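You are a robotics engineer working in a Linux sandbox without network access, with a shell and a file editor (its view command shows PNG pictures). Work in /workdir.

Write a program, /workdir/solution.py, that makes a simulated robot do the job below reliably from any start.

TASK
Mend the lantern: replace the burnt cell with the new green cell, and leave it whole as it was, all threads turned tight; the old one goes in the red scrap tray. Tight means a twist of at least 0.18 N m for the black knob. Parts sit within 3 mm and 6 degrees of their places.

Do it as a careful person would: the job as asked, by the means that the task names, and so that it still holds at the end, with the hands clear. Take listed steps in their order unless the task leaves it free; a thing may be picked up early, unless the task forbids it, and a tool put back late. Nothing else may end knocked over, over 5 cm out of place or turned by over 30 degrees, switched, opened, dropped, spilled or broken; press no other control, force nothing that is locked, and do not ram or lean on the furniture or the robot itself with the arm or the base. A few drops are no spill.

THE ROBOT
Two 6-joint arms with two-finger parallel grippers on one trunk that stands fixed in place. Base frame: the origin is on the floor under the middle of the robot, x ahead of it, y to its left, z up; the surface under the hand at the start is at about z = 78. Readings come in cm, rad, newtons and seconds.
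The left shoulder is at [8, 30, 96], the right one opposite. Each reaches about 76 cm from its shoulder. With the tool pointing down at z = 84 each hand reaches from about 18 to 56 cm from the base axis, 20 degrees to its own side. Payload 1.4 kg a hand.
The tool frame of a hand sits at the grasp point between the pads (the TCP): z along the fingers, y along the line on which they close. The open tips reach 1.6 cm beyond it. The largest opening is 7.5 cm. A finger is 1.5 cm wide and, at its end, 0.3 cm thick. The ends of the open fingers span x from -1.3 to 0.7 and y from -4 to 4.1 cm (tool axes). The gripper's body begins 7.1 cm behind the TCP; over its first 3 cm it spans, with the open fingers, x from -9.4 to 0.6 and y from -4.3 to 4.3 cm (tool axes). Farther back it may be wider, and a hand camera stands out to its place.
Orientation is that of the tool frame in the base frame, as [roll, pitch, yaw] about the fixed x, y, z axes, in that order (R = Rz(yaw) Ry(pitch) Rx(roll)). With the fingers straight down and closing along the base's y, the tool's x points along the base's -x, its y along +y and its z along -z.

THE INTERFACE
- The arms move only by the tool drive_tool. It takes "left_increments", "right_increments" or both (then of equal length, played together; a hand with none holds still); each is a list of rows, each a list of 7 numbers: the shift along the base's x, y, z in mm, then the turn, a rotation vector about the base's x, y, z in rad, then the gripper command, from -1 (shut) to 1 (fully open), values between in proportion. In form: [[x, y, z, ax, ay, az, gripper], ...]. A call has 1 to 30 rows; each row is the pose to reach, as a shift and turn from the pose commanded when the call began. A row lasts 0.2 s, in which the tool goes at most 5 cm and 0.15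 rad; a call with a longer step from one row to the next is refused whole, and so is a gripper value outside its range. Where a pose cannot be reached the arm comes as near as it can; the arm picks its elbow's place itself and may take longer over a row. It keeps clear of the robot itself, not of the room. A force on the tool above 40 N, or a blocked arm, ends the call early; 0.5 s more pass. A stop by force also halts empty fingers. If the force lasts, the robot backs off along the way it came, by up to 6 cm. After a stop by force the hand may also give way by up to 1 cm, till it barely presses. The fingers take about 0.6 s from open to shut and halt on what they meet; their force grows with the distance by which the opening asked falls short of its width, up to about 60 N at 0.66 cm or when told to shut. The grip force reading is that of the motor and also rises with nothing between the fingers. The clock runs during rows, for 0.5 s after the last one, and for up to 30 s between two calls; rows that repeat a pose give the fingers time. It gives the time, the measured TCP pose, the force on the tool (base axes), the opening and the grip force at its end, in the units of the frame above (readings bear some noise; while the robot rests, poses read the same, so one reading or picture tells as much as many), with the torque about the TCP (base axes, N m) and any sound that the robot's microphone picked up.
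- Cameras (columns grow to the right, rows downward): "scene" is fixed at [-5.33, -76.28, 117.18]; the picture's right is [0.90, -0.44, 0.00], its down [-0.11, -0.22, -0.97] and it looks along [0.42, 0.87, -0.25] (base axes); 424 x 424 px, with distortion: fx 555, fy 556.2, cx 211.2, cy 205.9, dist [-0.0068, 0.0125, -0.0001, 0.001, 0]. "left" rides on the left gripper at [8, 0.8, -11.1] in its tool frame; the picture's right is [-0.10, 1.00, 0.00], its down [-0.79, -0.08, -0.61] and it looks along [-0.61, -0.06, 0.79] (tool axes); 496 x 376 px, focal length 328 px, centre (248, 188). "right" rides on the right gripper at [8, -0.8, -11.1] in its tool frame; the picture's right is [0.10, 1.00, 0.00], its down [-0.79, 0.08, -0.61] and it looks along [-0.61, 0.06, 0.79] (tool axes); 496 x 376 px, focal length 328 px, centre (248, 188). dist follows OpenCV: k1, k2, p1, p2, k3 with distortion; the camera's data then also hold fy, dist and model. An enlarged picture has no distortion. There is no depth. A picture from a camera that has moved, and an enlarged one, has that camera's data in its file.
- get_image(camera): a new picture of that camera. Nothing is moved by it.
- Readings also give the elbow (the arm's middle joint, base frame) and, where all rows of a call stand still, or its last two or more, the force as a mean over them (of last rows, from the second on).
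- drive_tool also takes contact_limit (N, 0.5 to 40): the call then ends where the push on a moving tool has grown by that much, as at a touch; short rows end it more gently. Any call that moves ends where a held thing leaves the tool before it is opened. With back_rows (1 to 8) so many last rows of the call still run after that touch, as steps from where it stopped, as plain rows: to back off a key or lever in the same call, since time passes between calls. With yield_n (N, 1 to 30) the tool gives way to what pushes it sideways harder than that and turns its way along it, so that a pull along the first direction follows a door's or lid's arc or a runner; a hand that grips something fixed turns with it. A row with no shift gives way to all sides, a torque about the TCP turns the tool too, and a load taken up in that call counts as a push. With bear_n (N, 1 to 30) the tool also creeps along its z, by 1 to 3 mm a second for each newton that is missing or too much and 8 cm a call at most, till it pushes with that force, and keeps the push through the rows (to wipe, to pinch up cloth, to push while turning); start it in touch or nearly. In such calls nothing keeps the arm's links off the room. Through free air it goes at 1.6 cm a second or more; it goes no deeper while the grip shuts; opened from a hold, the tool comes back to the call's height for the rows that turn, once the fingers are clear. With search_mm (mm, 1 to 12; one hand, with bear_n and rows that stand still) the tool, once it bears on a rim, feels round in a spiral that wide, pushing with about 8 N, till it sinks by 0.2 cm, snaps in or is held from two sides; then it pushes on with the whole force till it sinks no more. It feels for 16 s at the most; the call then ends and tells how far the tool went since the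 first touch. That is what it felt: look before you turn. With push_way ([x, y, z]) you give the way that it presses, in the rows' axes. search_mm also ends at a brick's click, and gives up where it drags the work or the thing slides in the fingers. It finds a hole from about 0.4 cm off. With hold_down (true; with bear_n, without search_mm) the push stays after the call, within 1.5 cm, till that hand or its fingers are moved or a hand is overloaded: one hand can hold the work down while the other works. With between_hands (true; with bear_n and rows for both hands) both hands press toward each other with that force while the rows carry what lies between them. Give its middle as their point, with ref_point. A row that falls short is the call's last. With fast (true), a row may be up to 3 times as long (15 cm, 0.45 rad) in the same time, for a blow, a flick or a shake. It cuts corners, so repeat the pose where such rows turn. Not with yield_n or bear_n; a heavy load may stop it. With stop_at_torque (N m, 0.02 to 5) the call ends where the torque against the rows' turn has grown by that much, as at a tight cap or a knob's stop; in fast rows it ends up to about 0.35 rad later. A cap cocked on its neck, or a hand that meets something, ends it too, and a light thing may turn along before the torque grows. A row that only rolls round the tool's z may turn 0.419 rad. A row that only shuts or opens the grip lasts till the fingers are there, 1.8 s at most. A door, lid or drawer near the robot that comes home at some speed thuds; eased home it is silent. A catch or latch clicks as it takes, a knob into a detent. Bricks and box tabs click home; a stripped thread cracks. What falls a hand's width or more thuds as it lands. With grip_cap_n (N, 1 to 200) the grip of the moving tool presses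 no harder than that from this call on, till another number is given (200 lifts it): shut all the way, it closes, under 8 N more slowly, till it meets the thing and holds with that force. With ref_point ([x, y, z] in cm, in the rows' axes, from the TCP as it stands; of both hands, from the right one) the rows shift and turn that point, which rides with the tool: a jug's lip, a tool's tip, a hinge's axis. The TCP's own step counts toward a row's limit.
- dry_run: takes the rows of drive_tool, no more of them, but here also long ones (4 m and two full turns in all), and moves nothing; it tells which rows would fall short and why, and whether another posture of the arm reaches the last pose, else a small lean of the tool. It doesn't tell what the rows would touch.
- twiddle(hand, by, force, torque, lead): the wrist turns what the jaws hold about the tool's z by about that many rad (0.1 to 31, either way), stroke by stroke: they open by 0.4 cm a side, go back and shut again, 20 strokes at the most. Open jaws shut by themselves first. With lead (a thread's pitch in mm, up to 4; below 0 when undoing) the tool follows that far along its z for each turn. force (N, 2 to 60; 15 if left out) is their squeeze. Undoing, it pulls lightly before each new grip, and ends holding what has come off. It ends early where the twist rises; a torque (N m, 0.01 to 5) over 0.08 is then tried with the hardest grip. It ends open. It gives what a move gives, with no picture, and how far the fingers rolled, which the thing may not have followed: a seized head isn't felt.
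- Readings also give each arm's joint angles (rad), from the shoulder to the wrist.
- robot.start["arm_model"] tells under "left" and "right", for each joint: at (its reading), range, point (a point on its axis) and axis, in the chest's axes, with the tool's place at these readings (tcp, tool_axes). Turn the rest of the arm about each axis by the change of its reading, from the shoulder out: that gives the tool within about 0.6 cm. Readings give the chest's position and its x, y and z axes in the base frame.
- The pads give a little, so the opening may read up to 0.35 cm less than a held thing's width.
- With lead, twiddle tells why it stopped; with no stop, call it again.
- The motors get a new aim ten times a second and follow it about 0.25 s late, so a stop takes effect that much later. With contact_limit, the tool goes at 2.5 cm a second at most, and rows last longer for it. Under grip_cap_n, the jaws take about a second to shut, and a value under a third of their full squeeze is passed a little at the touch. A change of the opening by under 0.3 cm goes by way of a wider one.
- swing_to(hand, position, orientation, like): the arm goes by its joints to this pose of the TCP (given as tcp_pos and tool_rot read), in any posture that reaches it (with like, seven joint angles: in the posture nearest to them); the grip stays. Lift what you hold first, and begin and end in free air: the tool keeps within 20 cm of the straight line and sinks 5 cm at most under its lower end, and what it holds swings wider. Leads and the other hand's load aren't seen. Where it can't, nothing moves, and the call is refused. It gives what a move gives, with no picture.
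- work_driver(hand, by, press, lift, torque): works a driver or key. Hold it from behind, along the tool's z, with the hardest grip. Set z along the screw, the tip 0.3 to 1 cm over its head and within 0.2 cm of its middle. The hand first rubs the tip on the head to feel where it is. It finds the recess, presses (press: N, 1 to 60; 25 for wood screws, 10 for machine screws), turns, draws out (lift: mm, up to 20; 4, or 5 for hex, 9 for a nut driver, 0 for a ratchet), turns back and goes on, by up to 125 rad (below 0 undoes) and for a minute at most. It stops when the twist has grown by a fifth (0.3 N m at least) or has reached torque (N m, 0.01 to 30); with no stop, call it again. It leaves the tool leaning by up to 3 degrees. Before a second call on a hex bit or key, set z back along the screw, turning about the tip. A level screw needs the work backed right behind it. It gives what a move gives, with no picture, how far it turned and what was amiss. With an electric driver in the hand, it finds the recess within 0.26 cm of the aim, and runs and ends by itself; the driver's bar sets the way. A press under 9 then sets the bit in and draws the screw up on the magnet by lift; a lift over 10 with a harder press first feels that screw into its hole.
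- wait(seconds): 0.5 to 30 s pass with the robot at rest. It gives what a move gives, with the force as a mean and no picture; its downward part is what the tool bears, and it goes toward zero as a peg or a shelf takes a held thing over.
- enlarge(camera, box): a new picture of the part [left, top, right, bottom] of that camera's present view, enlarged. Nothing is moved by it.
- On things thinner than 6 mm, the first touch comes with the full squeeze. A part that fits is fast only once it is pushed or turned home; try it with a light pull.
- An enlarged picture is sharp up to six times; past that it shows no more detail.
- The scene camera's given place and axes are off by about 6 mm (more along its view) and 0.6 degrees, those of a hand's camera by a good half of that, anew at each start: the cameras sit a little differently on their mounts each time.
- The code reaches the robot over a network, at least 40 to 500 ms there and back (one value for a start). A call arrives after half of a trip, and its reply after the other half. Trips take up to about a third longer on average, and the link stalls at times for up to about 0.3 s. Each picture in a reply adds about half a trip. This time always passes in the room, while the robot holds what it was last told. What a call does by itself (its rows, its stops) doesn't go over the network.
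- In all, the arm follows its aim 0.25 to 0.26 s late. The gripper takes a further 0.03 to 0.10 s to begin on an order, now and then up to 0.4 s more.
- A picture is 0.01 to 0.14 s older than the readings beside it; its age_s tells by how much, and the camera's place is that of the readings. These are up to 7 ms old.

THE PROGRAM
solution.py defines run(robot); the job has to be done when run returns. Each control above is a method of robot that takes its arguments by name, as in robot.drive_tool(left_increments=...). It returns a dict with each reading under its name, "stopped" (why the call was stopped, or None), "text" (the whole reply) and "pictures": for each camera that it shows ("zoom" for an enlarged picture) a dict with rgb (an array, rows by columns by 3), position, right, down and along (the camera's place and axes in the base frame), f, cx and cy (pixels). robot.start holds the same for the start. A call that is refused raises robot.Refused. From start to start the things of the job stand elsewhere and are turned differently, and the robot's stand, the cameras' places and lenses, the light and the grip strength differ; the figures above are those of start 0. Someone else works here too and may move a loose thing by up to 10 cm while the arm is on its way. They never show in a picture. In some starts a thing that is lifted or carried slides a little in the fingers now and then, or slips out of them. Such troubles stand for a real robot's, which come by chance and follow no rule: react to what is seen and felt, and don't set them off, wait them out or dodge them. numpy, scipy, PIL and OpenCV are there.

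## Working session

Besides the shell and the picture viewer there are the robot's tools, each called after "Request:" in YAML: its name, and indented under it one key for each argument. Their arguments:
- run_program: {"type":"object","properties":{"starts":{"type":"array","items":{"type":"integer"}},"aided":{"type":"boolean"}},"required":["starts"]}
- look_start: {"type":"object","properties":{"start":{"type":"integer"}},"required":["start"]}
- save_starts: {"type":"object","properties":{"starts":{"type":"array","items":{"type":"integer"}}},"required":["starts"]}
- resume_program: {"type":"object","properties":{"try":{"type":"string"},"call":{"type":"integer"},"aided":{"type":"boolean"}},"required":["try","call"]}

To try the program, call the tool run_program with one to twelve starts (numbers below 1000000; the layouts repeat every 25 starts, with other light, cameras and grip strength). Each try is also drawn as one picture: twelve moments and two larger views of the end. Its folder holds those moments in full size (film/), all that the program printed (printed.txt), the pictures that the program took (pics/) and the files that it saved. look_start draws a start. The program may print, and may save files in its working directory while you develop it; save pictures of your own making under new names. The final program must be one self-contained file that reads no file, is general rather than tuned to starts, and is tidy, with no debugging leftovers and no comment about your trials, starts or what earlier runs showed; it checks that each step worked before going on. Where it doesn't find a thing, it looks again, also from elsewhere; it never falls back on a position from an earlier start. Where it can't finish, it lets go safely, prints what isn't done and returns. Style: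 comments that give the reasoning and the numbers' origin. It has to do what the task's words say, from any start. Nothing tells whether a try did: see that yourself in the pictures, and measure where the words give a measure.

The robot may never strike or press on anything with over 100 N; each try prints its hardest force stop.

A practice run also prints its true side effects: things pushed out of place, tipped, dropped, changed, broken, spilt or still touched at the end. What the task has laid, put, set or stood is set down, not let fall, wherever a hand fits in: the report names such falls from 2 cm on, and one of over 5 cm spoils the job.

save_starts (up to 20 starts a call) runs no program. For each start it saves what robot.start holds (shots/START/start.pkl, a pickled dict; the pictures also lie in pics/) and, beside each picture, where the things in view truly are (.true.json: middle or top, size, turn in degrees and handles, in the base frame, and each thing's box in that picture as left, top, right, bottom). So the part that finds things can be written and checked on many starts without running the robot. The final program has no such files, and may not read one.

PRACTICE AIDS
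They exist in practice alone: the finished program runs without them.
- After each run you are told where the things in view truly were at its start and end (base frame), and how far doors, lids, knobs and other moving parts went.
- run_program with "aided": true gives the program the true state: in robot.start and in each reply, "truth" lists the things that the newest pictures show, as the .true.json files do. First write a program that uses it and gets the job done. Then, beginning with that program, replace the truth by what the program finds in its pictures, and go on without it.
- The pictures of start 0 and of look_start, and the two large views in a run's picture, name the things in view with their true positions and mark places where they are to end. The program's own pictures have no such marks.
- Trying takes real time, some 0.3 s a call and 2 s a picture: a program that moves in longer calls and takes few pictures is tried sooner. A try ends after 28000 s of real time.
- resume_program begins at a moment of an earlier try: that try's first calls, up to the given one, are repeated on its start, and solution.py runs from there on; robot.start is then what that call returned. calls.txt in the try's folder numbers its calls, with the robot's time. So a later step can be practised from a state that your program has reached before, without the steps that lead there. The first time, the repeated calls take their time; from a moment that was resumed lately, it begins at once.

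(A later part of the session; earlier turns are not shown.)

```bash
cd /workdir; sed -n 1,470p src/job.py
```

```text
from arm import *

# ------------------------------------------------------------------------------------------------
# The bench: what stands where, how to find it, and how to get about between it all.
# ------------------------------------------------------------------------------------------------

SEEN = 0.55  # share of an outline that has to lie on edges; in the wrong place it is under 0.45
ROOM = 2.0  # cm to keep from things: the arm cuts corners by up to 1.5


class Part(Thing):
    """seat: its foot in the lantern. mouth: the height of its foot at which it can miss its hole.

    grip: height of the fingertips over its foot, where it is so wide; force and lean of that grip.
    """

    def __init__(self, name, cones, seat, mouth, grip, width, force, lean, where="lantern"):
        super().__init__(name, cones)
        self.seat, self.mouth, self.where = seat, mouth, where
        self.grip, self.width, self.force, self.lean = grip, width, force, lean

    @property
    def clear(self):
        """The height of its foot from which on it is free of the lantern."""
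        return self.mouth if self.seat[:2].any() else ROD_TOP

    @property
    def opening(self):
        return min(7.5, self.width + 2.5)


def spots(step):
    """A grid, at the board's height, over all of the bench that the arm could work on."""
    return np.array(list(product(np.arange(20, 64, step), np.arange(-45, 66, step), [BOARD_Z])))


def depths(inside, step):
    """For a region of that grid, how far (cm) each spot is from the region's edge."""
    rows = inside.reshape(round(44 / step), -1).astype(np.uint8)
    return step * cv2.distanceTransform(np.pad(rows, 1), cv2.DIST_L2, 5)[1:-1, 1:-1].ravel()


def upright(pose):
    return Pose(pose.p, turn(pose.yaw))


def ahead(tool):
    """The level way from the camera to the fingers."""
    return unit(np.cross(tool.R[:, 1], UP))


def backed(tool, back, up):
    return tool.shifted(UP * up - ahead(tool) * back)


def apart(a, b):
    """Level distance."""
    return np.linalg.norm((a - b)[..., :2], axis=-1)


class Bench:
    def __init__(self, robot):
        self.hand = Hand(robot, "left", robot.start)
        # The tower is gripped by its sleeve, so that the loose globe rides on it. A lean of 30
        # degrees keeps the gripper's body off the rod's top when the fingertips are 9 cm under it.
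        self.tower = Part("light tower", TOWER, UP * 4.8, ROD_TOP - 2.4, 1.1, 6.0, 20, 30)
        self.hat = Part("hat", HAT, UP * 11.5, ROD_TOP, 1.3, 2.4, 15, 25)
        self.knob = Part("knob", KNOB, UP * 13.8, ROD_TOP, 0.2, 2.8, 25, 25)
        self.burnt = Part("burnt cell", ANY_CELL, None, 5.0, 5.2, 1.8, 20, 30)
        self.new = Part("new cell", GREEN_CELL, None, 5.0, 5.2, 1.8, 20, 30, "lost")
        self.parts = [self.tower, self.hat, self.knob, self.burnt, self.new]
        self.body, self.button = None, None  # the lantern's pose, and its button's heading in that frame
        self.held, self.in_hand, self.lean = None, None, None
        self.undone = 0.0  # degrees by which the knob is unscrewed
        self.tray = None  # places (x, y, distance from its rim)
        self.bare = np.zeros(len(spots(1)), bool)

    # What is known

    def seat(self, part):
        """Where a part's foot is in the lantern's frame. The knob rises on its thread."""
        return part.seat + UP * PITCH * np.clip(self.undone, 0, THREAD) / 360 * (part is self.knob)

    def lantern(self, without=None):
        """The body with what is on its rod. The knob only hides things, since its height varies."""
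        cones = BODY + ROD
        for part in (self.tower, self.hat, self.knob):
            if part.where == "lantern" and part is not without:
                cones = cones + lifted(looking(KNOB, None) if part is self.knob else part.cones, self.seat(part)[2])
        return Thing("lantern", cones, self.body)

    def pose(self, part):
        if part is self.held:
            return self.hand.tool() @ self.in_hand
        return self.body @ Pose(self.seat(part)) if part.where == "lantern" else part.pose

    def loose(self, without=None):
        """The parts that are out of the lantern, with their poses."""
        return [part.placed(self.pose(part)) for part in self.parts
                if part is not without and part.where in ("board", "tray", "hand")]

    def cells(self, without=None):
        """The cells in the wells, once these have been found."""
        if self.burnt.seat is None or self.tower.where == "lantern":
            return []
        return [Thing("good cell", ANY_CELL, self.body @ Pose(self.burnt.seat * [-1, -1, 1]))] + [
            cell.placed(self.pose(cell)) for cell in (self.burnt, self.new) if cell.where == "lantern" and cell is not without]

    def around(self, part):
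        """Everything but this part."""
        return ([self.lantern(part)] if self.body else []) + self.loose(part) + self.cells(part)

    # Getting about

    def gaps(self, tool, things, gap=None):
        """How far the hand and its load are from each thing, and from low clutter (4 cm) on the board."""
        balls = self.hand.balls(gap or self.hand.gap)
        if self.held:
            r, top = self.held.radius, self.held.height
            rim = [self.in_hand(turn(a) @ [r, 0, z]) for a in range(0, 360, 45) for z in (0, top / 2, top)]
            balls = np.vstack([balls, np.c_[rim, np.zeros(len(rim))]])
        centres, radii = tool(balls[:, :3]), balls[:, 3]
        return np.array([np.min(thing.distance(centres) - radii) for thing in things]
                        + [np.min(centres[:, 2] - radii) - BOARD_Z - 4])

    def raised(self, tool, height, drawn_in):
        """The pose with the fingertips at least that high, and drawn in till it is within reach."""
        tool = tool.shifted(UP * max(0, BOARD_Z + height - tool(TIP)[2]))
        inward = unit((self.hand.shoulder - tool.p) * [1, 1, 0])
        for by in range(drawn_in, 25, 2):
            if self.hand.reaches(tool.shifted(inward * by)):
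                return tool.shifted(inward * by)
        return tool

    def plan(self, goal):
        """The lowest of some ways that keeps clear, and by how much; near its ends it only has to gain room."""
        here, things = self.hand.tool(), self.around(self.held)
        ends = [(end.p, self.gaps(end, things)) for end in (here, goal)]
        best = [goal], -np.inf
        for drawn_in, height in [(0, 0), *product((0, 8, 16), (9, 13, 17, 21, 24))]:
            way = [self.raised(end, height, drawn_in) for end in (here, goal) if height] + [goal]
            tools = line([here, *way], 1.5)
            spare = min(np.min(self.gaps(tool, things) - np.min(
                [np.minimum(gaps + 0.3 * np.linalg.norm(tool.p - p), ROOM) for p, gaps in ends], 0)) for tool in tools)
            if spare > best[1] and self.hand.reaches(*tools[2::3], spare=-1):
                best = way, spare
            if best[1] > -0.3:
                break
        return best

    def travel(self, goal):
        way, spare = self.plan(goal)
        if spare < -ROOM - 1:
            raise Trouble("there is no clear way for the hand")
        self.hand.go(*way, step=2.5 if self.held else 3.5)

    def viewpoint(self, point, yaw, lean, distance):
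        """Tool pose from which the camera sees a point: between the fingers, or below a held part."""
        eye = self.hand.eye
        return self.hand.aimed(point, yaw, lean, eye(distance * unit(np.array([0, -0.35 if self.held else 0, 1]))))

    def face(self, thing, yaws, leans=(15, 25, 5, 35)):
        """Takes the camera to where it has an open view of a thing. Tells whether there is such a place."""
        others = [other for other in self.around(self.held) if np.linalg.norm(other.pose.p - thing.pose.p) > 2.5]
        marks = thing.pose(np.outer([0.1, 0.5, 0.9], UP * thing.height))
        for distance, yaw, lean in product((28, 35, 43), yaws, [self.lean] if self.held else leans):
            tool = self.viewpoint(marks[1], yaw, lean, distance)
            if (self.gaps(tool, [thing, *others]).min() > ROOM and self.hand.reaches(tool)
                    and not any(other.hides(tool(self.hand.eye.p), marks).any() for other in others)):
                self.travel(tool)
                return True
        return False

    def lookouts(self, first=-22):
        """Pictures of the whole bench, beginning at that heading from the shoulder, then past the lantern's sides."""
        hand = self.hand
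        for radius, lean in ((22, 12), (32, 20)):
            for bearing in sorted((15, -22, -58), key=lambda b: abs(b - first)):
                self.travel(hand.aimed(at(hand.shoulder + turn(bearing) @ [radius, 0, 0], BOARD_Z + 23), 0, lean))
                yield hand.look()
            for yaw in (45, -45) if self.body else ():
                if self.face(self.lantern(), (yaw, 0.6 * yaw), (25, 35)):
                    yield hand.look()

    # Finding

    def find(self, thing, doubt, first=-22):
        """Searches the bench for an upright thing; the camera's place is in doubt by so many cm.

        The leaflet has pictures of the parts, so a find counts only if it holds from another side.
        """
        margin = max(0.35, thing.radius / 6)

        def others():
            return [other for other in self.around(None) if other.name != thing.name]

        def fit(view, pose, shift):
            pose, share = view.fit(thing.placed(pose), others(), (shift, shift, doubt / 2, 2 * doubt, 2 * doubt))
            shown = len(view.outline(thing.placed(pose), others())[0]) / len(thing.placed(pose).outline(view.pose.p)[0])
            return share * min(1, shown / 0.6), pose  # one straight edge isn't a thing

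        for view in self.lookouts(first):
            feet = spots(1.4 * margin)
            for other in others():
                feet = feet[other.distance(feet) > thing.radius]
            fits = [fit(view, Pose(foot), 0.8) for foot in view.search(thing, feet, margin)]
            for share, pose in sorted(fits, key=lambda found: -found[0])[:2]:
                if share > 0.65 and self.face(thing.placed(pose), (25, -25, 45, -45, 0)):
                    share, pose = fit(self.hand.look(), pose, doubt)
                    if share > 0.7:
                        return pose
        raise Trouble(f"the {thing.name} cannot be found")

    def find_part(self, part):
        first = heading(part.pose.p - self.hand.shoulder) if part.pose else -22
        part.where = "lost"
        part.pose, part.where = self.find(part, 1.0, first), "board"

    def see_lantern(self, doubt, learn=False, view=None, without=None):
        """Updates the lantern's pose, which is in doubt by so many cm. Returns the picture."""
        view, lantern = view or self.hand.look(), self.lantern(without)
        middle = 9.0 if self.tower.where == "lantern" else 5.0
        tilt = 1 + 2 * doubt if learn else 0.5
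        expected = Pose(at(self.body(UP * middle), BOARD_Z), turn(self.body.yaw))
        pose, share = view.fit(lantern.placed(expected), self.loose() + self.cells(),
                               (doubt, doubt, max(0.3, doubt / 2), tilt, tilt))
        if share < SEEN:
            raise Trouble("the lantern isn't where it was")
        self.body = self.hand.learn_upright(view, pose, middle) if learn else pose
        return view

    def see_part(self, part, doubt):
        if part.where == "lantern":
            return self.see_lantern(doubt)
        view = self.hand.look()
        pose, share = view.fit(part.placed(upright(part.pose)), self.around(part),
                               (doubt, doubt, max(0.3, doubt / 2), 0.7, 0.7))
        if share < SEEN:
            part.where = "lost"
            raise Trouble(f"the {part.name} isn't where it was")
        part.pose = pose
        return view

    def see_held(self):
        """Measures how the part sits in the fingers. It is midway between them, but may slide and swing."""
        hand, part = self.hand, self.held
        if abs(hand.gap - part.width) > 0.6:
            raise Trouble(f"the {part.name} has left the fingers")
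        tool, pose = hand.tool(), self.pose(part)
        view = hand.look(pose(UP * part.height / 2), max(part.radius, part.height / 2) + 1.5)
        # One picture tells distance poorly, so the wide fit counts only where it is clearly better.
        near, wide = (view.fit(part.placed(pose), [], spread, tool.R[:, 1])
                      for spread in ((0.2, 0.07, 0.2, 1.5, 1.5), (0.7, 0.07, 0.7, 8, 1.5)))
        found, share = wide if wide[1] > near[1] + 0.12 else near
        if share > SEEN:
            self.in_hand = tool.inv() @ found

    def seat_miss(self, part, view):
        """By how much (cm) a part on the lantern stands higher than its seat; None if it isn't there."""
        thing = Thing(part.name, ANY_CELL if part is self.new else part.cones, self.pose(part))  # green on green
        pose, share = view.fit(thing, self.around(part), (0.07, 0.07, 0.4, 1, 1))
        return self.body.inv()(pose.p)[2] - part.seat[2] if share > 0.45 else None

    def see_button(self, view):
        """Tells how the lantern is turned from its button, if that shows: a black spot in the green wall."""
        angles = heading(self.body.inv()(view.pose.p)) + np.arange(-56, 57, 1.0)

        def green(aside, up):
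            points = self.body([turn(a + aside) @ BUTTON + UP * up for a in angles])
            return np.where(view.shows(view.project(points)), view.value("green", points), np.nan)

        # It is 20 degrees wide and 1.1 cm high, and is set against the wall on all its sides.
        score = np.nan_to_num(np.min([green(*step) for step in ((-15, 0), (15, 0), (0, -0.85), (0, 0.9))], 0)
                              - np.mean([green(aside, 0) for aside in (-5, 0, 5)], 0))
        if score.max() < 0.12:
            return False
        found = np.mean(angles[score > 0.7 * score.max()])
        self.button = found if self.button is None else self.button
        self.turn_frame(found - self.button)
        return True

    def turn_frame(self, degrees):
        self.body = self.body @ Pose(R=turn(degrees))

    def review_lantern(self, yaws=(0, 25, -25)):
        """Steps back for a full view of the lantern. Tells whether its button showed."""
        self.face(self.lantern(), yaws)
        self.hand.doubt_spot(1.0)
        return self.see_button(self.see_lantern(1.0, learn=True))

    def see_wells(self):
        """Finds the line of the two cells, and which of them is burnt: the one whose top isn't green."""
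        self.review_lantern()
        view = self.see_lantern(0.2, view=self.hand.look(self.body(UP * 5), 4.5))
        lantern = self.lantern()

        def pair(degrees):
            return [Thing("cell", ANY_CELL, self.body @ Pose(turn(degrees + k) @ WELL)) for k in (0, 180)]

        def score(degrees):
            a, b = pair(degrees)
            points, normals, looks = map(np.concatenate, zip(view.outline(a, [lantern, b], True),
                                                             view.outline(b, [lantern, a], True)))
            return view.match(points[None], normals[None], looks, 0.12)[0]

        best = max(range(0, 180, 4), key=score)
        rim = [turn(a) @ [0.72, 0, 6.4] for a in range(0, 360, 20)]
        green = [np.median(view.value("green", cell.pose(rim))) for cell in pair(best)]
        if score(best) < 0.55 or abs(green[0] - green[1]) < 0.08:
            raise Trouble("the burnt cell cannot be told from the good one")
        return best + 180 * int(np.argmin(green))

    def see_tray(self, view):
        """Notes the tray's inside, if it shows: the places that look red both at its foot and at its rim."""
        places = spots(0.5)
        halfway = places + UP * TRAY_RIM / 2
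        depth = depths(view.shows(view.project(halfway)) & (view.value("red", halfway) > 0.4), 0.5)
        if depth.max() < 2:
            return False
        # The fingers may cut it in pieces, so its shape is the hull of all the red within its own length.
        middle = places[np.argmax(depth)]
        pixels = np.argwhere((view.maps["red"] > 0.4) & (view.covered == 0))[:, ::-1]
        rays = view.ray(pixels.astype(float))
        hits = view.pose.p + rays * ((BOARD_Z + TRAY_RIM / 2 - view.pose.p[2]) / rays[:, 2:])
        shape = np.zeros_like(view.covered)
        cv2.fillConvexPoly(shape, cv2.convexHull(pixels[apart(hits, middle) < 15].astype(np.int32)), 1)
        shape[[0, -1]] = shape[:, [0, -1]] = 0
        inside = np.all([view.sample(shape, view.project(places + UP * z)[None])[0] > 0 for z in (0, TRAY_RIM)], 0)
        depth = depths(inside, 0.5)
        if not 4 < depth.max() < 8:  # the whole tray gives 6
            return False
        self.tray = np.c_[places[:, :2], depth][depth > 0]
        return True

    def find_tray(self):
        if not any(self.see_tray(view) for view in self.lookouts(-58)):
            raise Trouble("the scrap tray cannot be found")

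    def see_board(self, view):
        """Notes where the board is bare: as grey as most of it, and not much darker."""
        places = spots(1)
        shown = view.shows(view.project(places))
        near = shown & (np.abs(places - self.body.p)[:, :2] < [9, 30]).all(1)
        if near.sum() > 150:
            green, red, dark = (values - np.median(values[near]) for values in
                                (view.value(look, places) for look in ("green", "red", "dark")))
            self.bare |= shown & (np.abs(green) < 0.06) & (np.abs(red) < 0.08) & (dark < 0.22)

    def ground_is(self, view, foot, radius, red):
        """Whether the ground round a place is all the tray's red, or all the board's grey, as far as it shows."""
        points = foot + [turn(a) @ [r, 0, 0] for a in range(0, 360, 15) for r in np.arange(0.5, radius, 0.5)]
        shown = view.shows(view.project(points))
        for thing in self.around(None):
            shown &= ~thing.swollen(0.3).hides(view.pose.p, points)
        if shown.sum() < 10:
            return True
        greens, reds, darks = (view.value(look, points[shown]) for look in ("green", "red", "dark"))
        return np.mean((greens > 0.15) | ((reds > 0.25) != red) | (darks > np.median(darks) + 0.45)) < 0.15


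# ------------------------------------------------------------------------------------------------
# Handling: taking, setting down, threading on, and turning the knob.
# ------------------------------------------------------------------------------------------------

STAND_OFF = np.array([5.0, 4.0])  # back and up from a grip: the fingers are clear and the camera sees it all
YAWS = (0, 15, -15, 30, -30, 45, -45, 60, -60, 80, -80)
LEANS = (30, 36, 42, 48, 54)  # the more the tool leans, the farther it reaches: from 60 to 70 cm


class Handling(Bench):
    def __init__(self, robot):
        super().__init__(robot)
        self.span = 0  # degrees that the hand can swing round the lantern, to either side

    def pinch(self, point, yaw, lean):
        """Tool pose for a grip with the fingertips level with a point on a round thing's axis."""
        return backed(self.hand.aimed(point, yaw, lean), 0.35, 0)  # the middle of the pads lies ahead of the tips

    def carrying(self, foot, yaw):
        """Tool pose with the held part upright and its foot there."""
        tool = self.hand.aimed(foot, yaw, self.lean, self.in_hand.p)
        return tool.turned(rot(swing((tool @ self.in_hand).axis, UP)), foot)

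    def room(self, part, foot, yaw, lean):
        """How much room the open hand has at a part that stands there; below 0 if it is out of reach."""
        grip = self.pinch(foot + UP * part.grip, yaw, lean)
        tools = [backed(grip, *STAND_OFF * share) for share in (0, 0.5, 1)]
        things = self.loose(part) if apart(foot, self.body.p) < 3 else self.around(part)
        room = min(self.gaps(tool, things, part.opening)[:-1].min(initial=ROOM) for tool in tools)
        return room if self.hand.reaches(*tools, backed(grip, 0, 1.5)) else -1.0

    def way_in(self, part, foot, leans, yaws=YAWS):
        """The first of these leans and yaws at which the hand gets at a part."""
        for need in (1.5, 0.4):
            for lean, yaw in product(leans, yaws):
                if self.room(part, foot, yaw, lean) > need:
                    return yaw, lean
        raise Trouble(f"the hand cannot get at the {part.name}")

    def facing_well(self):
        """The yaw at which the rod is straight behind the burnt cell's well, between the fingers."""
        well = self.body(self.burnt.seat)
        return wrap(heading(self.body(UP * WELL[2]) - well) - heading(well - self.hand.shoulder))

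    def hold(self, part, pose):
        """Notes a part as held: the closing fingers have centred it and stood it square to them."""
        tool = self.hand.tool()
        pose = tool.inv() @ upright(pose)
        self.in_hand = Pose(pose.p * [1, 0, 1], rot(swing(pose.axis, unit(pose.axis * [1, 0, 1]))) @ pose.R)
        self.held, self.lean, part.where = part, angle(tool.axis, -UP), "hand"

    def take(self, part, yaw, lean):
        """Grips a part, looking again on the way in, and lifts it clear."""
        hand = self.hand

        def grip(share):
            return backed(self.pinch(self.pose(part)(UP * part.grip), yaw, lean), *STAND_OFF * share)

        hand.open(part.opening)
        self.travel(grip(1))
        self.see_part(part, 1.0)
        hand.go(grip(0.7), grip(0.25), step=1.5)
        self.see_part(part, 0.3)
        hand.settle(grip(0))
        hand.shut(part.force)
        if abs(hand.gap - part.width) > 0.5:
            raise Trouble(f"the fingers missed the {part.name}")
        self.hold(part, self.pose(part))
        self.lift()

    def foot_height(self):
        return self.body.inv()(self.pose(self.held).p)[2]

    def lift(self):
        """Lifts the held part off the board, or straight out of the lantern, and backs away."""
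        hand, tool = self.hand, self.hand.tool()
        if apart(self.pose(self.held).p, self.body.p) > 3:
            up = max(0.0, 4 - self.foot_height())
            hand.go(backed(tool, 0, 0.3 * up), backed(tool, 3, up), step=1.0)
        else:
            up = max(0.8, self.held.clear + 1.3 - self.foot_height())
            hand.go(backed(tool, 0, 0.8), step=0.4, rest=0)
            hand.go(backed(tool, 0, up), step=1.0)
            hand.go(backed(tool, 4, up), step=1.5)
        self.see_held()

    def lower(self, goal, slack=0.6):
        """Goes down to a pose and on, till the arm stays 3 mm above its aim: then the load is borne."""
        hand = self.hand
        for depth in (slack, slack + 0.5, slack + 1.0):
            hand.go(goal.shifted(-UP * depth), step=0.4, press=0.5)
            above = hand.tool().p[2] - goal.p[2]
            if above > 1.2:
                raise Trouble("something is in the way of the load")
            if above > 0.3 - depth:
                return
        raise Trouble("nothing bears the load where it should")

    def let_go(self, where):
        """Opens the fingers without a jerk and backs them out."""
        hand, part = self.hand, self.held
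        hand.relax()
        part.pose = self.pose(part)
        hand.open(part.opening)
        part.where, self.held = where, None
        hand.go(backed(hand.tool(), *STAND_OFF), step=1.5)

    def set_down(self, foot, where):
        """Stands the held part on the board or in the tray. Returns a picture that shows it standing."""
        hand, part = self.hand, self.held
```

```bash
cd /workdir; sed -n 470,959p src/job.py
```

```text
        hand, part = self.hand, self.held
        self.travel(backed(self.carrying(foot, 0), 2, 4.5))
        self.see_held()
        if not self.ground_is(hand.look(), foot, part.radius + 1.2, where == "tray"):
            self.bare &= apart(spots(1), foot) > 1.5
            raise Trouble(f"the place for the {part.name} isn't free")
        goal = self.carrying(foot, 0)
        hand.go(backed(goal, 0, 1.5), step=1.5)
        self.lower(goal)
        self.let_go(where)
        return self.see_part(part, 0.5)

    def free_spot(self, part, lean, things, margin):
        """A bare spot near the lantern and at mid reach (40 cm), out of the hand's way to the lantern."""
        feet, shoulder = spots(1), self.hand.shoulder
        aside = np.abs((feet - self.body.p) @ unit(np.cross(UP, self.body.p - shoulder)))
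        good = ((depths(self.bare, 1) > part.radius + 1 + margin) & (aside > part.radius + 3 + 2 * margin)
                & (feet[:, 0] < self.body.p[0] + 7 - 2 * margin))  # the leaflet stands 14 cm behind the lantern
        for thing in things:
            good &= thing.distance(feet) > part.radius + 1.5 + margin * (3 if thing.height > 5 else 2)
        cost = apart(feet, self.body.p) + 0.5 * np.abs(apart(feet, shoulder) - 40)
        return next((foot for foot in feet[good][np.argsort(cost[good])][:60]
                     if self.room(part, foot, 0, lean) > margin), None)

    def park(self):
        """Stands the held part on the board, and leaves the best spots to the larger parts still to come."""
        part = self.held
        coming = [other for other in (self.tower, self.hat) if other.where == "lantern"]
        for margin, planned in ((1.5, coming), (0.7, coming), (0.7, []), (0.1, [])):
            things = self.around(part)
            for other in [*planned, part]:
                foot = self.free_spot(other, self.lean if other is part else other.lean, things, margin)
                if foot is None:
                    break
                things.append(other.placed(Pose(foot)))
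            else:
                return self.set_down(foot, "board")
        for view, _ in zip(self.lookouts(15), range(5)):
            self.see_board(view)
        raise Trouble(f"there is no room to put the {part.name} down")

    def fetch(self, part, lean):
        """Takes a part from the board. One that needs more lean than is wanted is brought nearer first."""
        for _ in range(2):
            if part.where == "lost":
                self.find_part(part)
            if part.where == "board":
                self.take(part, *self.way_in(part, part.pose.p, [lean] + [more for more in LEANS if more > lean]))
            if self.lean < lean + 4:
                return
            self.park()
        raise Trouble(f"the {part.name} cannot be taken as it is needed")

    def line_up(self, part, yaw, nudge):
        """Brings the held part's foot over its hole. Returns the tool's pose for any height of that foot."""
        hand, hover = self.hand, part.clear + 0.8

        def over(height):
            point = self.body(at(part.seat, part.mouth))
            return backed(self.carrying(point + UP * (height - part.mouth), yaw), -nudge, 0)

        # From 6 cm back the body shows under the part, and its size tells its distance.
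        self.travel(backed(over(hover), 6, 0.5))
        self.see_held()
        self.see_lantern(1.0)
        hand.go(backed(over(hover), 3, 0.3), step=1.5)
        self.see_lantern(0.25)
        hand.go(over(hover), step=1.0)
        self.see_lantern(0.1)
        hand.settle(over(hover), 0.08, 3)
        return over

    def insert(self, part, yaw):
        """Lowers the held part into its seat and lets go.

        Distance is what one camera tells worst, so a miss is tried again farther and nearer, in steps
        as wide as the hole's chamfer.
        """
        hand = self.hand
        for nudge in (0, 0.2, -0.2, 0.4, -0.4):
            over = self.line_up(part, yaw, nudge)
            hand.go(over(part.mouth + 0.4), step=0.7, rest=1)
            hand.go(over(part.mouth - 1.3), step=0.3, press=0.5)
            self.see_lantern(0.3)
            if self.foot_height() < part.mouth - 0.75:
                hand.go(over(part.seat[2] + 0.8), step=0.7, press=0.5)
                self.lower(over(part.seat[2]))
                return self.let_go("lantern")
            self.lift()
        raise Trouble(f"the {part.name} doesn't go in")

    # Turning about the lantern's axis

    def plan_strokes(self):
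        """The lean at which the hand swings farthest round the knob; a small one is preferred."""
        hand, top = self.hand, self.body(UP * 15.5)
        self.span = 0
        for lean in (15, 20, 25, 30, 35, 40):
            span = 100
            for side in (-1, 1):
                q = hand.posture
                for yaw in range(0, 105, 5):
                    q, spare = hand.motors(self.pinch(top, side * yaw, lean), q)
                    if spare < 0.1:
                        span = min(span, yaw - 5)
                        break
            if span > self.span + 5:
                self.span, self.knob.lean = span, lean
        if self.span < 20:
            raise Trouble("the lantern is out of reach")

    def on_axis(self, height, yaw):
        return self.pinch(self.body(UP * height), yaw, self.knob.lean)

    def knob_level(self):
        return self.seat(self.knob)[2] + self.knob.grip

    def yaw(self):
        return wrap(heading(ahead(self.hand.tool())) - heading(self.body.p - self.hand.shoulder))

    def swing(self, height, yaw, step, **options):
        """Swings the hand round the lantern's axis, at so many degrees a row. Returns how far it went."""
        start = self.yaw()
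        n = int(abs(yaw - start) / step) + 1
        shares = np.r_[np.arange(n) / n, 1 - 0.3 / n, 1] if n > 1 else [1]
        self.hand.follow([self.on_axis(height, start + (yaw - start) * s) for s in shares], **options)
        return self.yaw() - start

    def straddle(self, height):
        """Brings the open fingers to either side of the lantern's axis."""
        hand = self.hand
        hand.open(5.5)
        self.travel(backed(self.on_axis(height, 0), *STAND_OFF))
        hand.doubt_spot(1.0)
        self.see_lantern(1.0, learn=True)
        hand.go(self.on_axis(height, 0), step=1.5)

    def regrip(self, height, yaw, width, force):
        """With the open fingers on the axis: swings to a yaw, looks, and grips."""
        hand = self.hand
        self.swing(height, yaw, 12, fast=True)
        hand.doubt_spot(0.3)
        self.see_lantern(0.6, learn=True)
        hand.settle(self.on_axis(height, yaw))
        hand.shut(force)
        if abs(hand.gap - width) > 0.5:
            raise Trouble("the fingers missed their hold on the lantern")

    def release(self):
        self.hand.relax()
        self.hand.open(5.5)

    def leave(self, height):
        """Lets go of the lantern's axis and backs out."""
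        self.release()
        self.swing(height, 0, 12, fast=True)
        self.hand.go(backed(self.hand.tool(), *STAND_OFF))

    def shift_lantern(self, degrees, place):
        """Lifts the lantern by its knob or its rod, turns it, and stands it at a place."""
        hand = self.hand
        height, width = (self.knob_level(), self.knob.width) if self.knob.where == "lantern" else (11.3, 0.5)
        degrees = np.clip(degrees, -2 * self.span, 2 * self.span)
        self.straddle(height)
        self.regrip(height, -degrees / 2, width, 40)
        start, n = self.body, int(abs(degrees) / 6 + apart(place, self.body.p)) + 4
        hand.go(self.on_axis(height + 1.1, -degrees / 2), step=0.5)
        path = []
        for share in np.arange(1, n + 1) / n:
            self.body = start.shifted(at(place - start.p, 0) * share)
            path.append(self.on_axis(height + 1.1, degrees * (share - 0.5)))
        self.turn_frame(degrees + heading(place - hand.shoulder) - heading(start.p - hand.shoulder))
        hand.follow(path)
        self.lower(self.on_axis(height, degrees / 2), 0.5)
        self.leave(height)

    def knob_comes_off(self):
        """With the knob gripped: lifts it by 1 cm, and sees whether the lantern stays behind."""
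        hand = self.hand
        in_hand = hand.tool().inv() @ self.pose(self.knob)
        hand.go(self.on_axis(self.knob_level() + 1.0, self.yaw()), step=0.4)
        view, knob = hand.look(), hand.tool() @ in_hand
        # One fit starts from the lantern on the board, one from the lantern hanging on the knob.
        pose, _ = max((view.fit(self.lantern(self.knob).placed(self.body.raised(h)), [self.knob.placed(knob)],
                                (0.3, 0.3, 0.4, 1.5, 1.5)) for h in (0, 0.9)), key=lambda fit: fit[1])
        if pose.inv()(knob.p)[2] > ROD_TOP + 0.05:
            self.hold(self.knob, knob)
        return self.held is self.knob


# ------------------------------------------------------------------------------------------------
# The job. Each step starts from whatever state the parts are in, so it can be done again.
# ------------------------------------------------------------------------------------------------

# Grip and downward press (N) while turning the knob. Only its friction on the board holds the body:
# about 0.02 N m for each N, so the press is what lets the knob be loosened and tightened.
EASY, HARD = (40, 18), (60, 27)
# Readings of the twist (N m). The joints' friction gives up to 0.15 on a free thread, so TIGHT is a
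# true 0.27 or more: half as much again as is asked for.
SNUG, TIGHT = 0.26, 0.42


class Job(Handling):
    def __init__(self, robot):
        super().__init__(robot)
        self.robot, self.home, self.mount_known = robot, None, False

    def get_ready(self):
        """Takes the idle right hand away from the tray, and lifts the left one over the lantern's height."""
        right = Hand(self.robot, "right", self.robot.start)
        right.go(right.aimed(right.tool().p + [-3, 0, 8], 0, 12), right.aimed(right.tool().p + [-14, -7, 12], 0, 15))
        hand = self.hand
        self.mount_known = hand.learn_mount(hand.look())
        hand.go(hand.aimed(hand.tool().p + [-4, 0, 10], 0, 15))

    def survey(self):
        """Finds the lantern, learns the arm's errors from five views of it, and notes where the board is bare."""
        hand = self.hand
        self.body = self.find(self.lantern(), 2.5)
        hand.errors[SPOT] = self.body.p[:2]
        hand.doubt_spot(10)
        for yaw, lean, distance in ((0, 20, 32), (-45, 25, 28), (0, 3, 28), (45, 25, 28), (0, 30, 26)):
            tool = self.viewpoint(self.body(UP * 8.5), yaw, lean, distance)
            if hand.reaches(tool):
                self.travel(tool)
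                self.mount_known = self.mount_known or hand.learn_mount(hand.look())
                self.see_button(self.see_lantern(2.0, learn=True))
        self.home = self.home or self.body
        self.plan_strokes()
        for view, _ in zip(self.lookouts(15), range(2)):
            self.see_board(view)

    def locate_cell(self):
        if self.new.where == "lost":
            self.find_part(self.new)

    def unscrew(self):
        hand, knob = self.hand, self.knob
        self.straddle(self.knob_level())
        force, press = HARD
        for _ in range(THREAD // self.span):  # strokes for twice the thread's length
            self.regrip(self.knob_level(), -self.span, knob.width, force)
            hand.follow([self.on_axis(self.knob_level(), -self.span)], press)
            turned = self.swing(self.knob_level(), self.span, 7, press=press, rest=1)
            # While the twist stays high it is the body that turns, not the knob.
            stuck = hand.twist < -SNUG - 0.05
            force, press = HARD if stuck else EASY
            self.undone += turned * (not stuck)
            hand.follow([self.on_axis(self.knob_level(), self.span)], rest=0)
            if self.undone > THREAD + 30:  # the body creeps along by a degree or two a stroke
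                if self.knob_comes_off():
                    self.swing(self.knob_level() + 2, self.span, 6, rest=0)
                    self.swing(self.knob_level() + 2, 0, 8)
                    return self.lift()
                hand.go(self.on_axis(self.knob_level(), self.span), step=0.4)
            hand.open(5.5)
        raise Trouble("the knob doesn't come off")

    def take_off(self, part):
        if part is self.knob:
            self.unscrew()
        elif part.seat[:2].any():
            self.take(part, self.facing_well(), part.lean)
        else:
            self.take(part, *self.way_in(part, self.pose(part).p, (part.lean, part.lean + 6)))

    def strip(self, part):
        if part.where == "lantern":
            self.take_off(part)
        if part is self.held:
            self.park()
        if part.where == "lost":
            self.find_part(part)

    def turn_to_burnt_cell(self):
        """Turns the body till the burnt cell is on the hand's side of the rod: only there can it be gripped."""
        for _ in range(4):
            well = self.see_wells()
            if self.burnt.seat is None:
                self.burnt.seat = self.new.seat = turn(well) @ WELL
            self.turn_frame(well - heading(self.burnt.seat))
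            if abs(self.facing_well()) < 20:
                return
            self.shift_lantern(-self.facing_well(), self.home.p)
        raise Trouble("the lantern doesn't turn")

    def tray_place(self, lean):
        """The place deepest inside the tray at which the burnt cell can be stood with that lean."""
        for x, y, depth in self.tray[np.argsort(-self.tray[:, 2])][::3]:
            foot = np.array([x, y, BOARD_Z + TRAY_FLOOR])
            grip = self.pinch(foot + UP * self.burnt.grip, 0, lean)
            if depth >= 3 and self.hand.reaches(backed(grip, 0, 1.5), backed(grip, 2, 4.5)):
                return foot
        return None

    def scrap(self):
        cell = self.burnt
        if cell.where == "tray":
            return
        if cell is not self.held:
            if cell.where == "lantern":
                self.turn_to_burnt_cell()
            self.find_tray()
            cell.lean = next((lean for lean in LEANS if self.tray_place(lean - 2) is not None), LEANS[-1])
            if cell.where == "lantern":
                self.take_off(cell)
            else:
                self.fetch(cell, cell.lean)
        x, y, _ = self.tray[np.argmax(self.tray[:, 2])]
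        tray = Thing("tray", [Cone(0, TRAY_RIM, 6, 6, None)], Pose([x, y, BOARD_Z]))
        if not (self.face(tray, (0, 20, -20)) and self.see_tray(self.hand.look())):
            self.find_tray()
        foot = self.tray_place(self.lean)
        if foot is None:
            self.park()
            raise Trouble("the tray is out of reach")
        if not self.ground_is(self.set_down(foot, "tray"), cell.pose.p, 2.1, True):
            cell.where = "board"
            raise Trouble("the burnt cell isn't in the tray")

    def check_seat(self, part):
        """Looks, if need be from two places, whether a part is down on its seat, and takes it out if it isn't."""
        # The fit is good to 1 mm, but reads the knob 1.5 mm high where it meets the hat.
        limit = 0.35 if part is self.knob else 0.22
        for again in (False, True):
            if again:
                self.review_lantern()
            miss = self.seat_miss(part, self.see_lantern(0.6, without=part))
            if miss is not None and miss < limit:
                return
        if miss is None:
            part.where = "lost"
        else:
            self.take_off(part)
        raise Trouble(f"the {part.name} doesn't sit in its place")

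    def load(self):
        cell = self.new
        if cell.where != "lantern":
            self.fetch(cell, cell.lean)
            self.insert(cell, self.facing_well())
        self.check_seat(cell)

    def restore(self):
        """Stands the lantern where and as it stood."""
        for _ in range(4):
            seen = self.review_lantern()
            off = wrap(self.home.yaw - self.body.yaw)
            if abs(off) < 10 and not seen and self.button is not None:  # it should have shown
                seen = any(self.review_lantern((yaw, 0.6 * yaw)) for yaw in (50, -50))
                off = wrap(self.home.yaw - self.body.yaw) if seen else 180
            if abs(off) < 10 and apart(self.home.p, self.body.p) < 2:
                return
            self.shift_lantern(off, self.home.p)
        raise Trouble("the lantern doesn't stand as it stood")

    def mount(self, part):
        if part.where != "lantern":
            self.fetch(part, part.lean)
            foot = self.body(part.seat)
            # It is round, but goes back turned as it was where that is little trouble.
            as_it_was = np.clip(wrap(self.body.yaw - (self.carrying(foot, 0) @ self.in_hand).yaw), -20, 20)
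            self.insert(part, self.way_in(part, foot, [self.lean], (as_it_was, *YAWS))[0])
        self.check_seat(part)

    def start_knob(self):
        """Sets the knob on the rod, where it sinks by 4 mm, and turns it on till the thread holds it."""
        hand, knob = self.hand, self.knob
        self.fetch(knob, knob.lean)
        self.undone = THREAD
        for nudge in (0, 0.2, -0.2, 0.35, -0.35):
            over = self.line_up(knob, 0, nudge)
            hand.go(over(knob.mouth - 1.0), step=0.3, press=0.5)
            self.see_lantern(0.2, view=hand.look(self.body(UP * 13), 4.5))
            if self.foot_height() < ROD_TOP - 0.2:
                hand.follow([self.on_axis(self.knob_level(), 0)], 12)
                knob.where, self.held = "lantern", None
                self.undone += self.swing(self.knob_level(), -self.span, 6, press=12)
                return self.release()
            self.lift()
        raise Trouble("the knob doesn't go on the rod")

    def screw(self):
        hand, knob = self.hand, self.knob
        if knob.where == "lantern":
            self.straddle(self.knob_level())
        else:
            self.start_knob()
        snug = False
        while self.undone > -THREAD:
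            force, press = HARD if snug or self.undone < 2 * self.span + 30 else EASY
            self.regrip(self.knob_level(), self.span, knob.width, force)
            hand.follow([self.on_axis(self.knob_level(), self.span)], press)
            while self.yaw() > 6 - self.span:
                # From the seat on, the twist grows by 0.1 N m in 8 degrees: that is the step near it.
                step = 8 if snug else max(8, abs(self.undone + 30) - 50)
                goal = max(self.yaw() - step - 2 * snug, -self.span)  # the wrist gives by 2 degrees
                self.undone += min(-2, self.swing(self.knob_level(), goal, 7, press=press, rest=1))
                snug = hand.twist > SNUG or (snug and hand.twist > SNUG - 0.1)
                if hand.twist > TIGHT:
                    self.leave(self.knob_level())
                    self.undone = 0.0
                    return self.check_seat(knob)
                if self.undone < -THREAD:
                    break
            self.release()
        self.undone = THREAD
        raise Trouble("the knob doesn't get tight")

    def withdraw(self):
        hand = self.hand
        hand.open(7.5)
        self.travel(hand.aimed(at(hand.shoulder + [22, 0, 0], BOARD_Z + 22), 0, 15))

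    def recover(self):
        """After trouble: keeps what is still held, lets go of anything else, and looks where the lantern is."""
        hand = self.hand
        hand.relax()
        if self.held and abs(hand.gap - self.held.width) > 0.6:
            self.held.pose, self.held.where, self.held = self.pose(self.held), "lost", None
        if self.held:
            self.lift()
        else:
            hand.open(7.5)
            hand.go(self.raised(backed(hand.tool(), *STAND_OFF), 0, 0), step=1.5)
        if hand.astray:
            hand.go(self.raised(backed(hand.tool(), 3, 3), 12, 0))
            hand.find_command()
        if self.home:
            try:
                self.review_lantern()
            except Trouble:
                # Someone has moved it. It is left where they put it.
                before = self.body
                self.body = Pose(self.find(self.lantern(), 1.0).p, before.R)
                hand.doubt_spot(10)
                self.review_lantern()
                if apart(before.p, self.body.p) > 3:
                    self.home = Pose(self.body.p, self.home.R)
                self.plan_strokes()

    def steps(self):
        return [("get the arms ready", self.get_ready),
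                ("find the lantern", self.survey),
                ("find the new cell", self.locate_cell),
                ("take off the knob", lambda: self.strip(self.knob)),
                ("take off the hat", lambda: self.strip(self.hat)),
                ("take off the light tower", lambda: self.strip(self.tower)),
                ("put the burnt cell in the tray", self.scrap),
                ("put in the new cell", self.load),
                ("turn the lantern back", self.restore),
                ("put on the light tower", lambda: self.mount(self.tower)),
                ("put on the hat", lambda: self.mount(self.hat)),
                ("screw the knob tight", self.screw),
                ("stand the lantern as it stood", self.restore),
                ("take the hand away", self.withdraw)]

    def attempt(self, step):
        """Does a step, and after trouble gets back to a known state and does it again."""
        for tries in range(5):
            try:
                if tries:
                    self.recover()
                return step()
            except (Trouble, self.robot.Refused) as trouble:
                last = trouble
        raise Trouble(last)

    def give_up(self):
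        """Stands what is held on the board, and takes the hand away."""
        self.recover()
        if self.held:
            self.park()
        self.withdraw()


def run(robot):
    job = Job(robot)
    steps = job.steps()
    for done, (name, step) in enumerate(steps):
        try:
            job.attempt(step)
        except Trouble as trouble:
            print(f"Gave up: {trouble}. Not done: {', '.join(name for name, _ in steps[done:])}.")
            try:
                job.attempt(job.give_up)
            except Trouble as trouble:
                print(f"The hand could not be got clear: {trouble}.")
            return
    print("The lantern is mended.")
```

```bash
cd /workdir; cat src/dev.py build.py util.py showfit.py ed.py ov.sh cv.sh nv.sh
```

```text
from job import *
import pickle, time, traceback
np.set_printoptions(precision=2,suppress=True,linewidth=220)
J=[None];LAST={}
def note(*a):
    with open('notes.txt','a') as f: print(*a,file=f)
def plain(v): return (v.p,v.R) if isinstance(v,Pose) else v
def dump(**d):
    with open('log.pkl','ab') as f: pickle.dump({k:plain(v) for k,v in d.items()},f)
SHORT={'black knob':'K','lantern body':'B','lantern hat':'H','lantern globe':'G','light tower':'T','green cell':'gc','burnt cell':'bc','red scrap tray':'tray'}
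def tru(*names):
    ts=[t for t in LAST.get('truth') or [] if t['name'] in SHORT and 'centre' in t and (not names or SHORT[t['name']] in names)]
    return ' | '.join(f"{SHORT[t['name']]} {' '.join('%g'%x for x in t['centre'])} y{t.get('yaw',0):g}"+(f" t{t['tilt']}" if t.get('tilt') else '') for t in ts)
class Spy:
    def __init__(s,robot): s.r=robot;s.start=robot.start;s.Refused=robot.Refused;s.n=0
    def __getattr__(s,name):
        def call(**kw):
            r=getattr(s.r,name)(**kw);s.n+=1
            if name!='drive_tool': LAST['truth']=r.get('truth');LAST['n']=s.n
            else:
                extra=[x for x in r['text'].split('\n') if x and not x.startswith(('left_','right_','chest','t:','left joints','right joints'))]
                if extra or r['stopped']: note('   !!',s.n,r['stopped'],extra)
            return r
        return call
def wrap_method(cls,name,before=None,after=None):
    f=getattr(cls,name)
    def g(self,*a,**k):
        if before: before(self,*a,**k)
        r=f(self,*a,**k)
        if after: after(self,r,*a,**k)
        return r
    setattr(cls,name,g)
def hook():
    def after_follow(h,r,goals,press=0,**k):
        T=h.tool();g=goals[-1];e=T.p-g.p;a=ahead(g)
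        note('      mv',h.robot.n,'t',h.reply['t'],'tip',T(TIP)-UP*BOARD_Z,'err',np.array([e@a,e@np.cross(UP,a),e[2]]),np.degrees(rotvec(T.R@g.R.T)).round(1),'P',press,'F',np.array(h.reply[h.side+'_wrist_force']).round(0),'Tz',h.twist,'gap',h.gap)
    wrap_method(Hand,'follow',after=after_follow)
    def after_look(h,v,*a,**k):
        j=J[0];v.n=LAST['n']
        dump(kind='look',side=h.side,n=v.n,r={k:x for k,x in h.reply.items() if k not in('pictures','arm_model')},tool=h.tool(),pose=v.pose,errors=h.errors.copy(),truth=LAST['truth'])
    wrap_method(Hand,'look',after=after_look)
    wrap_method(Hand,'shut',after=lambda h,r,f:note('    shut',f,h.gap,h.reply['left_grip_force']))
    def after_fit(v,r,thing,others,spread,aside=None):
        p=r[0];m=UP*thing.height/2
        note('    fit',getattr(v,'n',0),thing.name,'sp',spread[0],'share %.2f'%r[1],'foot',p.p-UP*BOARD_Z,'tilt',np.degrees(p.axis[:2]).round(1),'moved',p(m)-thing.pose(m))
        dump(kind='fit',n=getattr(v,'n',0),name=thing.name,cones=[tuple(c) for c in thing.cones],prior=thing.pose,found=p,share=r[1],view=v.pose,spread=spread,aside=aside,others=[(o.name,[tuple(c) for c in o.cones],plain(o.pose)) for o in others])
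    wrap_method(View,'fit',after=after_fit)
    def state(j,r,*a,**k):
        rel=j.body.inv()(j.pose(j.held).p) if j.held else ''
        note('   = rel',rel,'head %.0f'%heading(j.body.R[:,0]),'||',tru())
    wrap_method(Bench,'see_lantern',after=state);wrap_method(Bench,'see_part',after=lambda j,r,p,d:p.where!='lantern' and state(j,r))
    wrap_method(Bench,'see_held',after=lambda j,r,*a:note('   = held',j.in_hand.p,'pitch %.1f'%(angle(j.in_hand.axis,-UP)-j.lean),'||',tru()))
    def fmt(x): return x.name if isinstance(x,Thing) else ('%.1f'%x if isinstance(x,float) else '' if isinstance(x,(View,Pose,tuple)) else x)
    for n in 'find take lift lower let_go set_down park fetch line_up insert straddle regrip shift_lantern recover'.split():
        wrap_method(Job,n,before=lambda j,*a,n=n,**k:note('  >',n,*map(fmt,a)))
    for n in 'see_button see_wells see_tray seat_miss knob_comes_off way_in tray_place ground_is'.split():
        wrap_method(Job,n,after=lambda j,r,*a,n=n,**k:note('  <',n,r,*map(fmt,a),'rise %.0f'%j.undone))
    wrap_method(Job,'plan_strokes',after=lambda j,r:note('  < span',j.span,j.knob.lean,np.degrees(j.hand.errors[:8]),j.hand.errors[8],j.hand.errors[11:14]))
    wrap_method(Job,'plan',after=lambda j,r,g:(r[1]<-.3) and note('  < TIGHT WAY',r[1],len(r[0])))
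    wrap_method(Hand,'find_command',after=lambda h,r:note('  < find_command'))
    f=Trouble.__init__
    def init(s,*a): f(s,*a);note(' ## TROUBLE',*a)
    Trouble.__init__=init
    def attempt(j,step,f=Job.attempt):
        k=j.done=getattr(j,'done',-1)+1
        if not(RESUME and k<RESUME['k']): note('STEP',k,step.__name__ if 'lambda' not in step.__name__ else j.steps()[k][0],'call',j.robot.n,'t',j.hand.reply['t'],'real %.0f'%(time.time()-T0))
        if RESUME and k<RESUME['k']: return
        save(j,k);f(j,step)
    Job.attempt=attempt
    wrap_method(Job,'__init__',after=lambda j,r,robot:(J.__setitem__(0,j),RESUME and restore(j)))
def pack(o):
    return {k:('P',v.p,v.R) if isinstance(v,Pose) else ('N',v.name) if isinstance(v,Part) else ('V',v) for k,v in o.__dict__.items() if k not in('robot','hand','chain','wide','reply','cones','parts','done','mouth','grip','width','force')}
def save(j,k):
    st={a:b for a,b in j.robot.start.items() if a not in('pictures','truth')};st['pictures']={'left':{a:b for a,b in j.robot.start['pictures']['left'].items() if a!='rgb'}}
    pickle.dump(dict(k=k,n=j.robot.n,start=st,hand=pack(j.hand),job=pack(j),parts=[pack(p) for p in j.parts]),open(f'cp_{k}.pkl','wb'))
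def restore(j):
    P={p.name:p for p in j.parts};j.robot.n=RESUME['n']
    for o,d in[(j.hand,RESUME['hand']),(j,RESUME['job'])]+list(zip(j.parts,RESUME['parts'])):
        for k,v in d.items(): setattr(o,k,Pose(*v[1:]) if v[0]=='P' else P[v[1]] if v[0]=='N' else v[1])
RESUME=None
T0=time.time();run0=run
def run(robot):
    hook()
    spy=Spy(robot)
    if RESUME: spy.start=RESUME['start'];spy.start['pictures']['left']['rgb']=np.zeros((376,496,3),np.uint8)
    try: run0(spy)
    except Exception:
        note(traceback.format_exc());print(traceback.format_exc()[-600:])
    note('END t',J[0].hand.reply['t'],'real %.0f'%(time.time()-T0))
import sys,re
out=''
cp=[a for a in sys.argv[1:] if a.endswith('.pkl')]
for f in [a for a in sys.argv[1:] if a not in cp]:
    s=open('src/'+f+'.py').read()
    s=re.sub(r'^from (geo|vis0|vision|arm|devlog|parts|job) import \*\n','',s,flags=re.M)
    out+=s.strip('\n')+'\n\n\n'
if cp:
    import pickle;print('resume at call',pickle.load(open(cp[0],'rb'))['n']);out=out.replace('RESUME=None','RESUME=pickle.loads(%r)'%open(cp[0],'rb').read())
open('solution.py','w').write(out.rstrip('\n')+'\n')
import sys,json,glob,pickle,numpy as np
sys.path.insert(0,'/workdir/src')
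from PIL import Image
from mont import mont
np.set_printoptions(precision=2,suppress=True,linewidth=200)
def load(f):
    p=json.load(open(f[:-4]+'.json'));p['rgb']=np.array(Image.open(f).convert('RGB'));return p
def logs(d):
    out=[]
    with open(d+'/log.pkl','rb') as f:
        while True:
            try: out.append(pickle.load(f))
            except EOFError: return out
def looks(d,side='left'):
    """(file, log entry) of each picture the program took"""
    fs=sorted((f for f in glob.glob(d+'/pics/*.png') if not f.split('/')[-1].startswith('000')),key=lambda f:int(f.split('/')[-1].split('_')[0]))
    L=[e for e in logs(d) if e['kind']=='look']
    assert len(fs)==len(L),(len(fs),len(L))
    return {e['n']:(f,e) for f,e in zip(fs,L)}
def view(fe):
    import cv2
    from vision import View,Pose
    f,e=fe;v=View(load(f));v.pose=Pose(*e['pose']);tool=Pose(*e['tool']);g=e['r'][e['side']+'_finger_gap']/2
    for side in (-1, 1):
        o=np.array([(0.8, g - 0.15, 1.8), (-1, g - 0.15, 1.6), (0.8, g + 0.4, 1.8), (0.9, g - 0.2, -6), (0.9, g + 3.2, -6), (-9, g - 0.2, -6)])
        cv2.fillConvexPoly(v.covered, cv2.convexHull(v.project(tool(o*[1, side, 1])).round().astype(np.int32)), 1)
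    cv2.fillConvexPoly(v.covered, cv2.convexHull(v.project(tool([(x, y, -6) for x in (0.9, -9.4) for y in (-7, 7)])).round().astype(np.int32)), 1)
    v.tool=tool;return v
def draw(v,things,scale=1,circles=()):
    import cv2
    im=cv2.resize(np.clip(v.rgb*1.2,0,255).astype(np.uint8),None,fx=scale,fy=scale,interpolation=cv2.INTER_CUBIC)
    for t in things:
        if not any(c.look for c in t.cones): continue
        lk,uv,ways,_=pix(v,t,[o for o in things if o is not t])
        if not len(uv): continue
        off,st=v.edges(uv,ways,lk,2.5)
        for u,g in zip(uv,(np.abs(off)<1.3)&(st>.07)): cv2.circle(im,tuple(((u+.5)*scale-.5).round().astype(int).tolist()),1,(255,255,0) if g else (255,0,0),-1)
    for pose,r,z in circles:
        a=np.linspace(0,6.283,48)
        for u in v.project(pose(np.c_[r*np.cos(a),r*np.sin(a),0*a+z])): cv2.circle(im,tuple(((u+.5)*scale-.5).round().astype(int).tolist()),1,(255,0,255),-1)
    return im

def pix(v,t,others=()):
    p,n,lk=v.outline(t,others,True);w=(n@v.pose.R)[:,:2];f=np.linalg.norm(w,axis=1)
    return lk,v.project(p),w/f[:,None],v.f[0]/((p-v.pose.p)@v.pose.axis)/f
"""python3 showfit.py scale cols run:call ... : draws last fit at these calls"""
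from util import *
from vision import *
import cv2
def fits(run):
    return [e for e in logs(run) if e['kind']=='fit']
def things(e,key='found'):
    return [Thing(e['name'],[Cone(*c) for c in e['cones']],Pose(*e[key]))]+[Thing(n,[Cone(*c) for c in cs],Pose(*p)) for n,cs,p in e['others']]
if __name__=='__main__':
    sc,cols=float(sys.argv[1]),int(sys.argv[2]);ims=[]
    for a in sys.argv[3:]:
        run,n=a.split(':');run='runs/'+run;n=int(n)
        L=looks(run);v=view(L[n]);F=[e for e in fits(run) if e['n']==n]
        if F: v.pose=Pose(*F[-1]['view'])
        im=draw(v,things(F[-1]) if F else [],sc)
        cv2.putText(im,a,(5,15),0,.5,(255,255,0));ims.append(im)
    h,w=max(i.shape[0] for i in ims),max(i.shape[1] for i in ims)
    W=np.zeros((h*-(-len(ims)//cols),w*cols,3),np.uint8)
    for k,im in enumerate(ims): W[k//cols*h:k//cols*h+im.shape[0],k%cols*w:k%cols*w+im.shape[1]]=im
    Image.fromarray(W).save('m.png')
class Ed:
    def __init__(s,f): s.f='/workdir/src/'+f+'.py';s.s=open(s.f).read()
    def __call__(s,a,b):
        assert s.s.count(a)==1,(s.s.count(a),a)
        s.s=s.s.replace(a,b);open(s.f,'w').write(s.s)
    def method(s,name,text):
        """replace a whole method"""
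        import re
        m=list(re.finditer(r'^    def '+name+r'\(.*?(?=^    def |^    # [A-Z]|^    @|^\S|\Z)',s.s,re.S|re.M));assert len(m)==1,(name,len(m))
        m=m[0];old=m.group(0);tail=old[len(old.rstrip('\n')):]
        s.s=s.s[:m.start()]+(text.strip('\n')+tail if text else '')+s.s[m.end():];open(s.f,'w').write(s.s)
# overview of a run
grep -E 'STEP|TROUBLE|END|!!|^  > (line_up|shift|find|recover|park)|^  < (see_|knob_c)' $1/notes.txt | sed 's/ rise .*//; s/ call / c/; s/^STEP \([0-9]*\).* c\([0-9]*\) t \([0-9]*\).*/\n[\1] c\2 t\3/' | cut -c1-${2:-90} | sh nv.sh | tr '\n' ';' | sed 's/;;/\n/g; s/; /;/g'; echo
# compact: drop far things from truth
sed 's/ | tray [^|]*//; s/ | G [^|]*//; s/ sp [0-9.]* share/ /; s/ F \[[^]]*\] Tz/ Tz/; s/ gap [0-9.]*$//; s/ t [0-9.]* tip/ tip/' | sh /workdir/nv.sh
# nv.sh notes-file : compact view
sed 's/  */ /g; s/\[ /[/g; s/ \]/]/g; s/\.0\b//g; s/\b0\././g' "$@"
```

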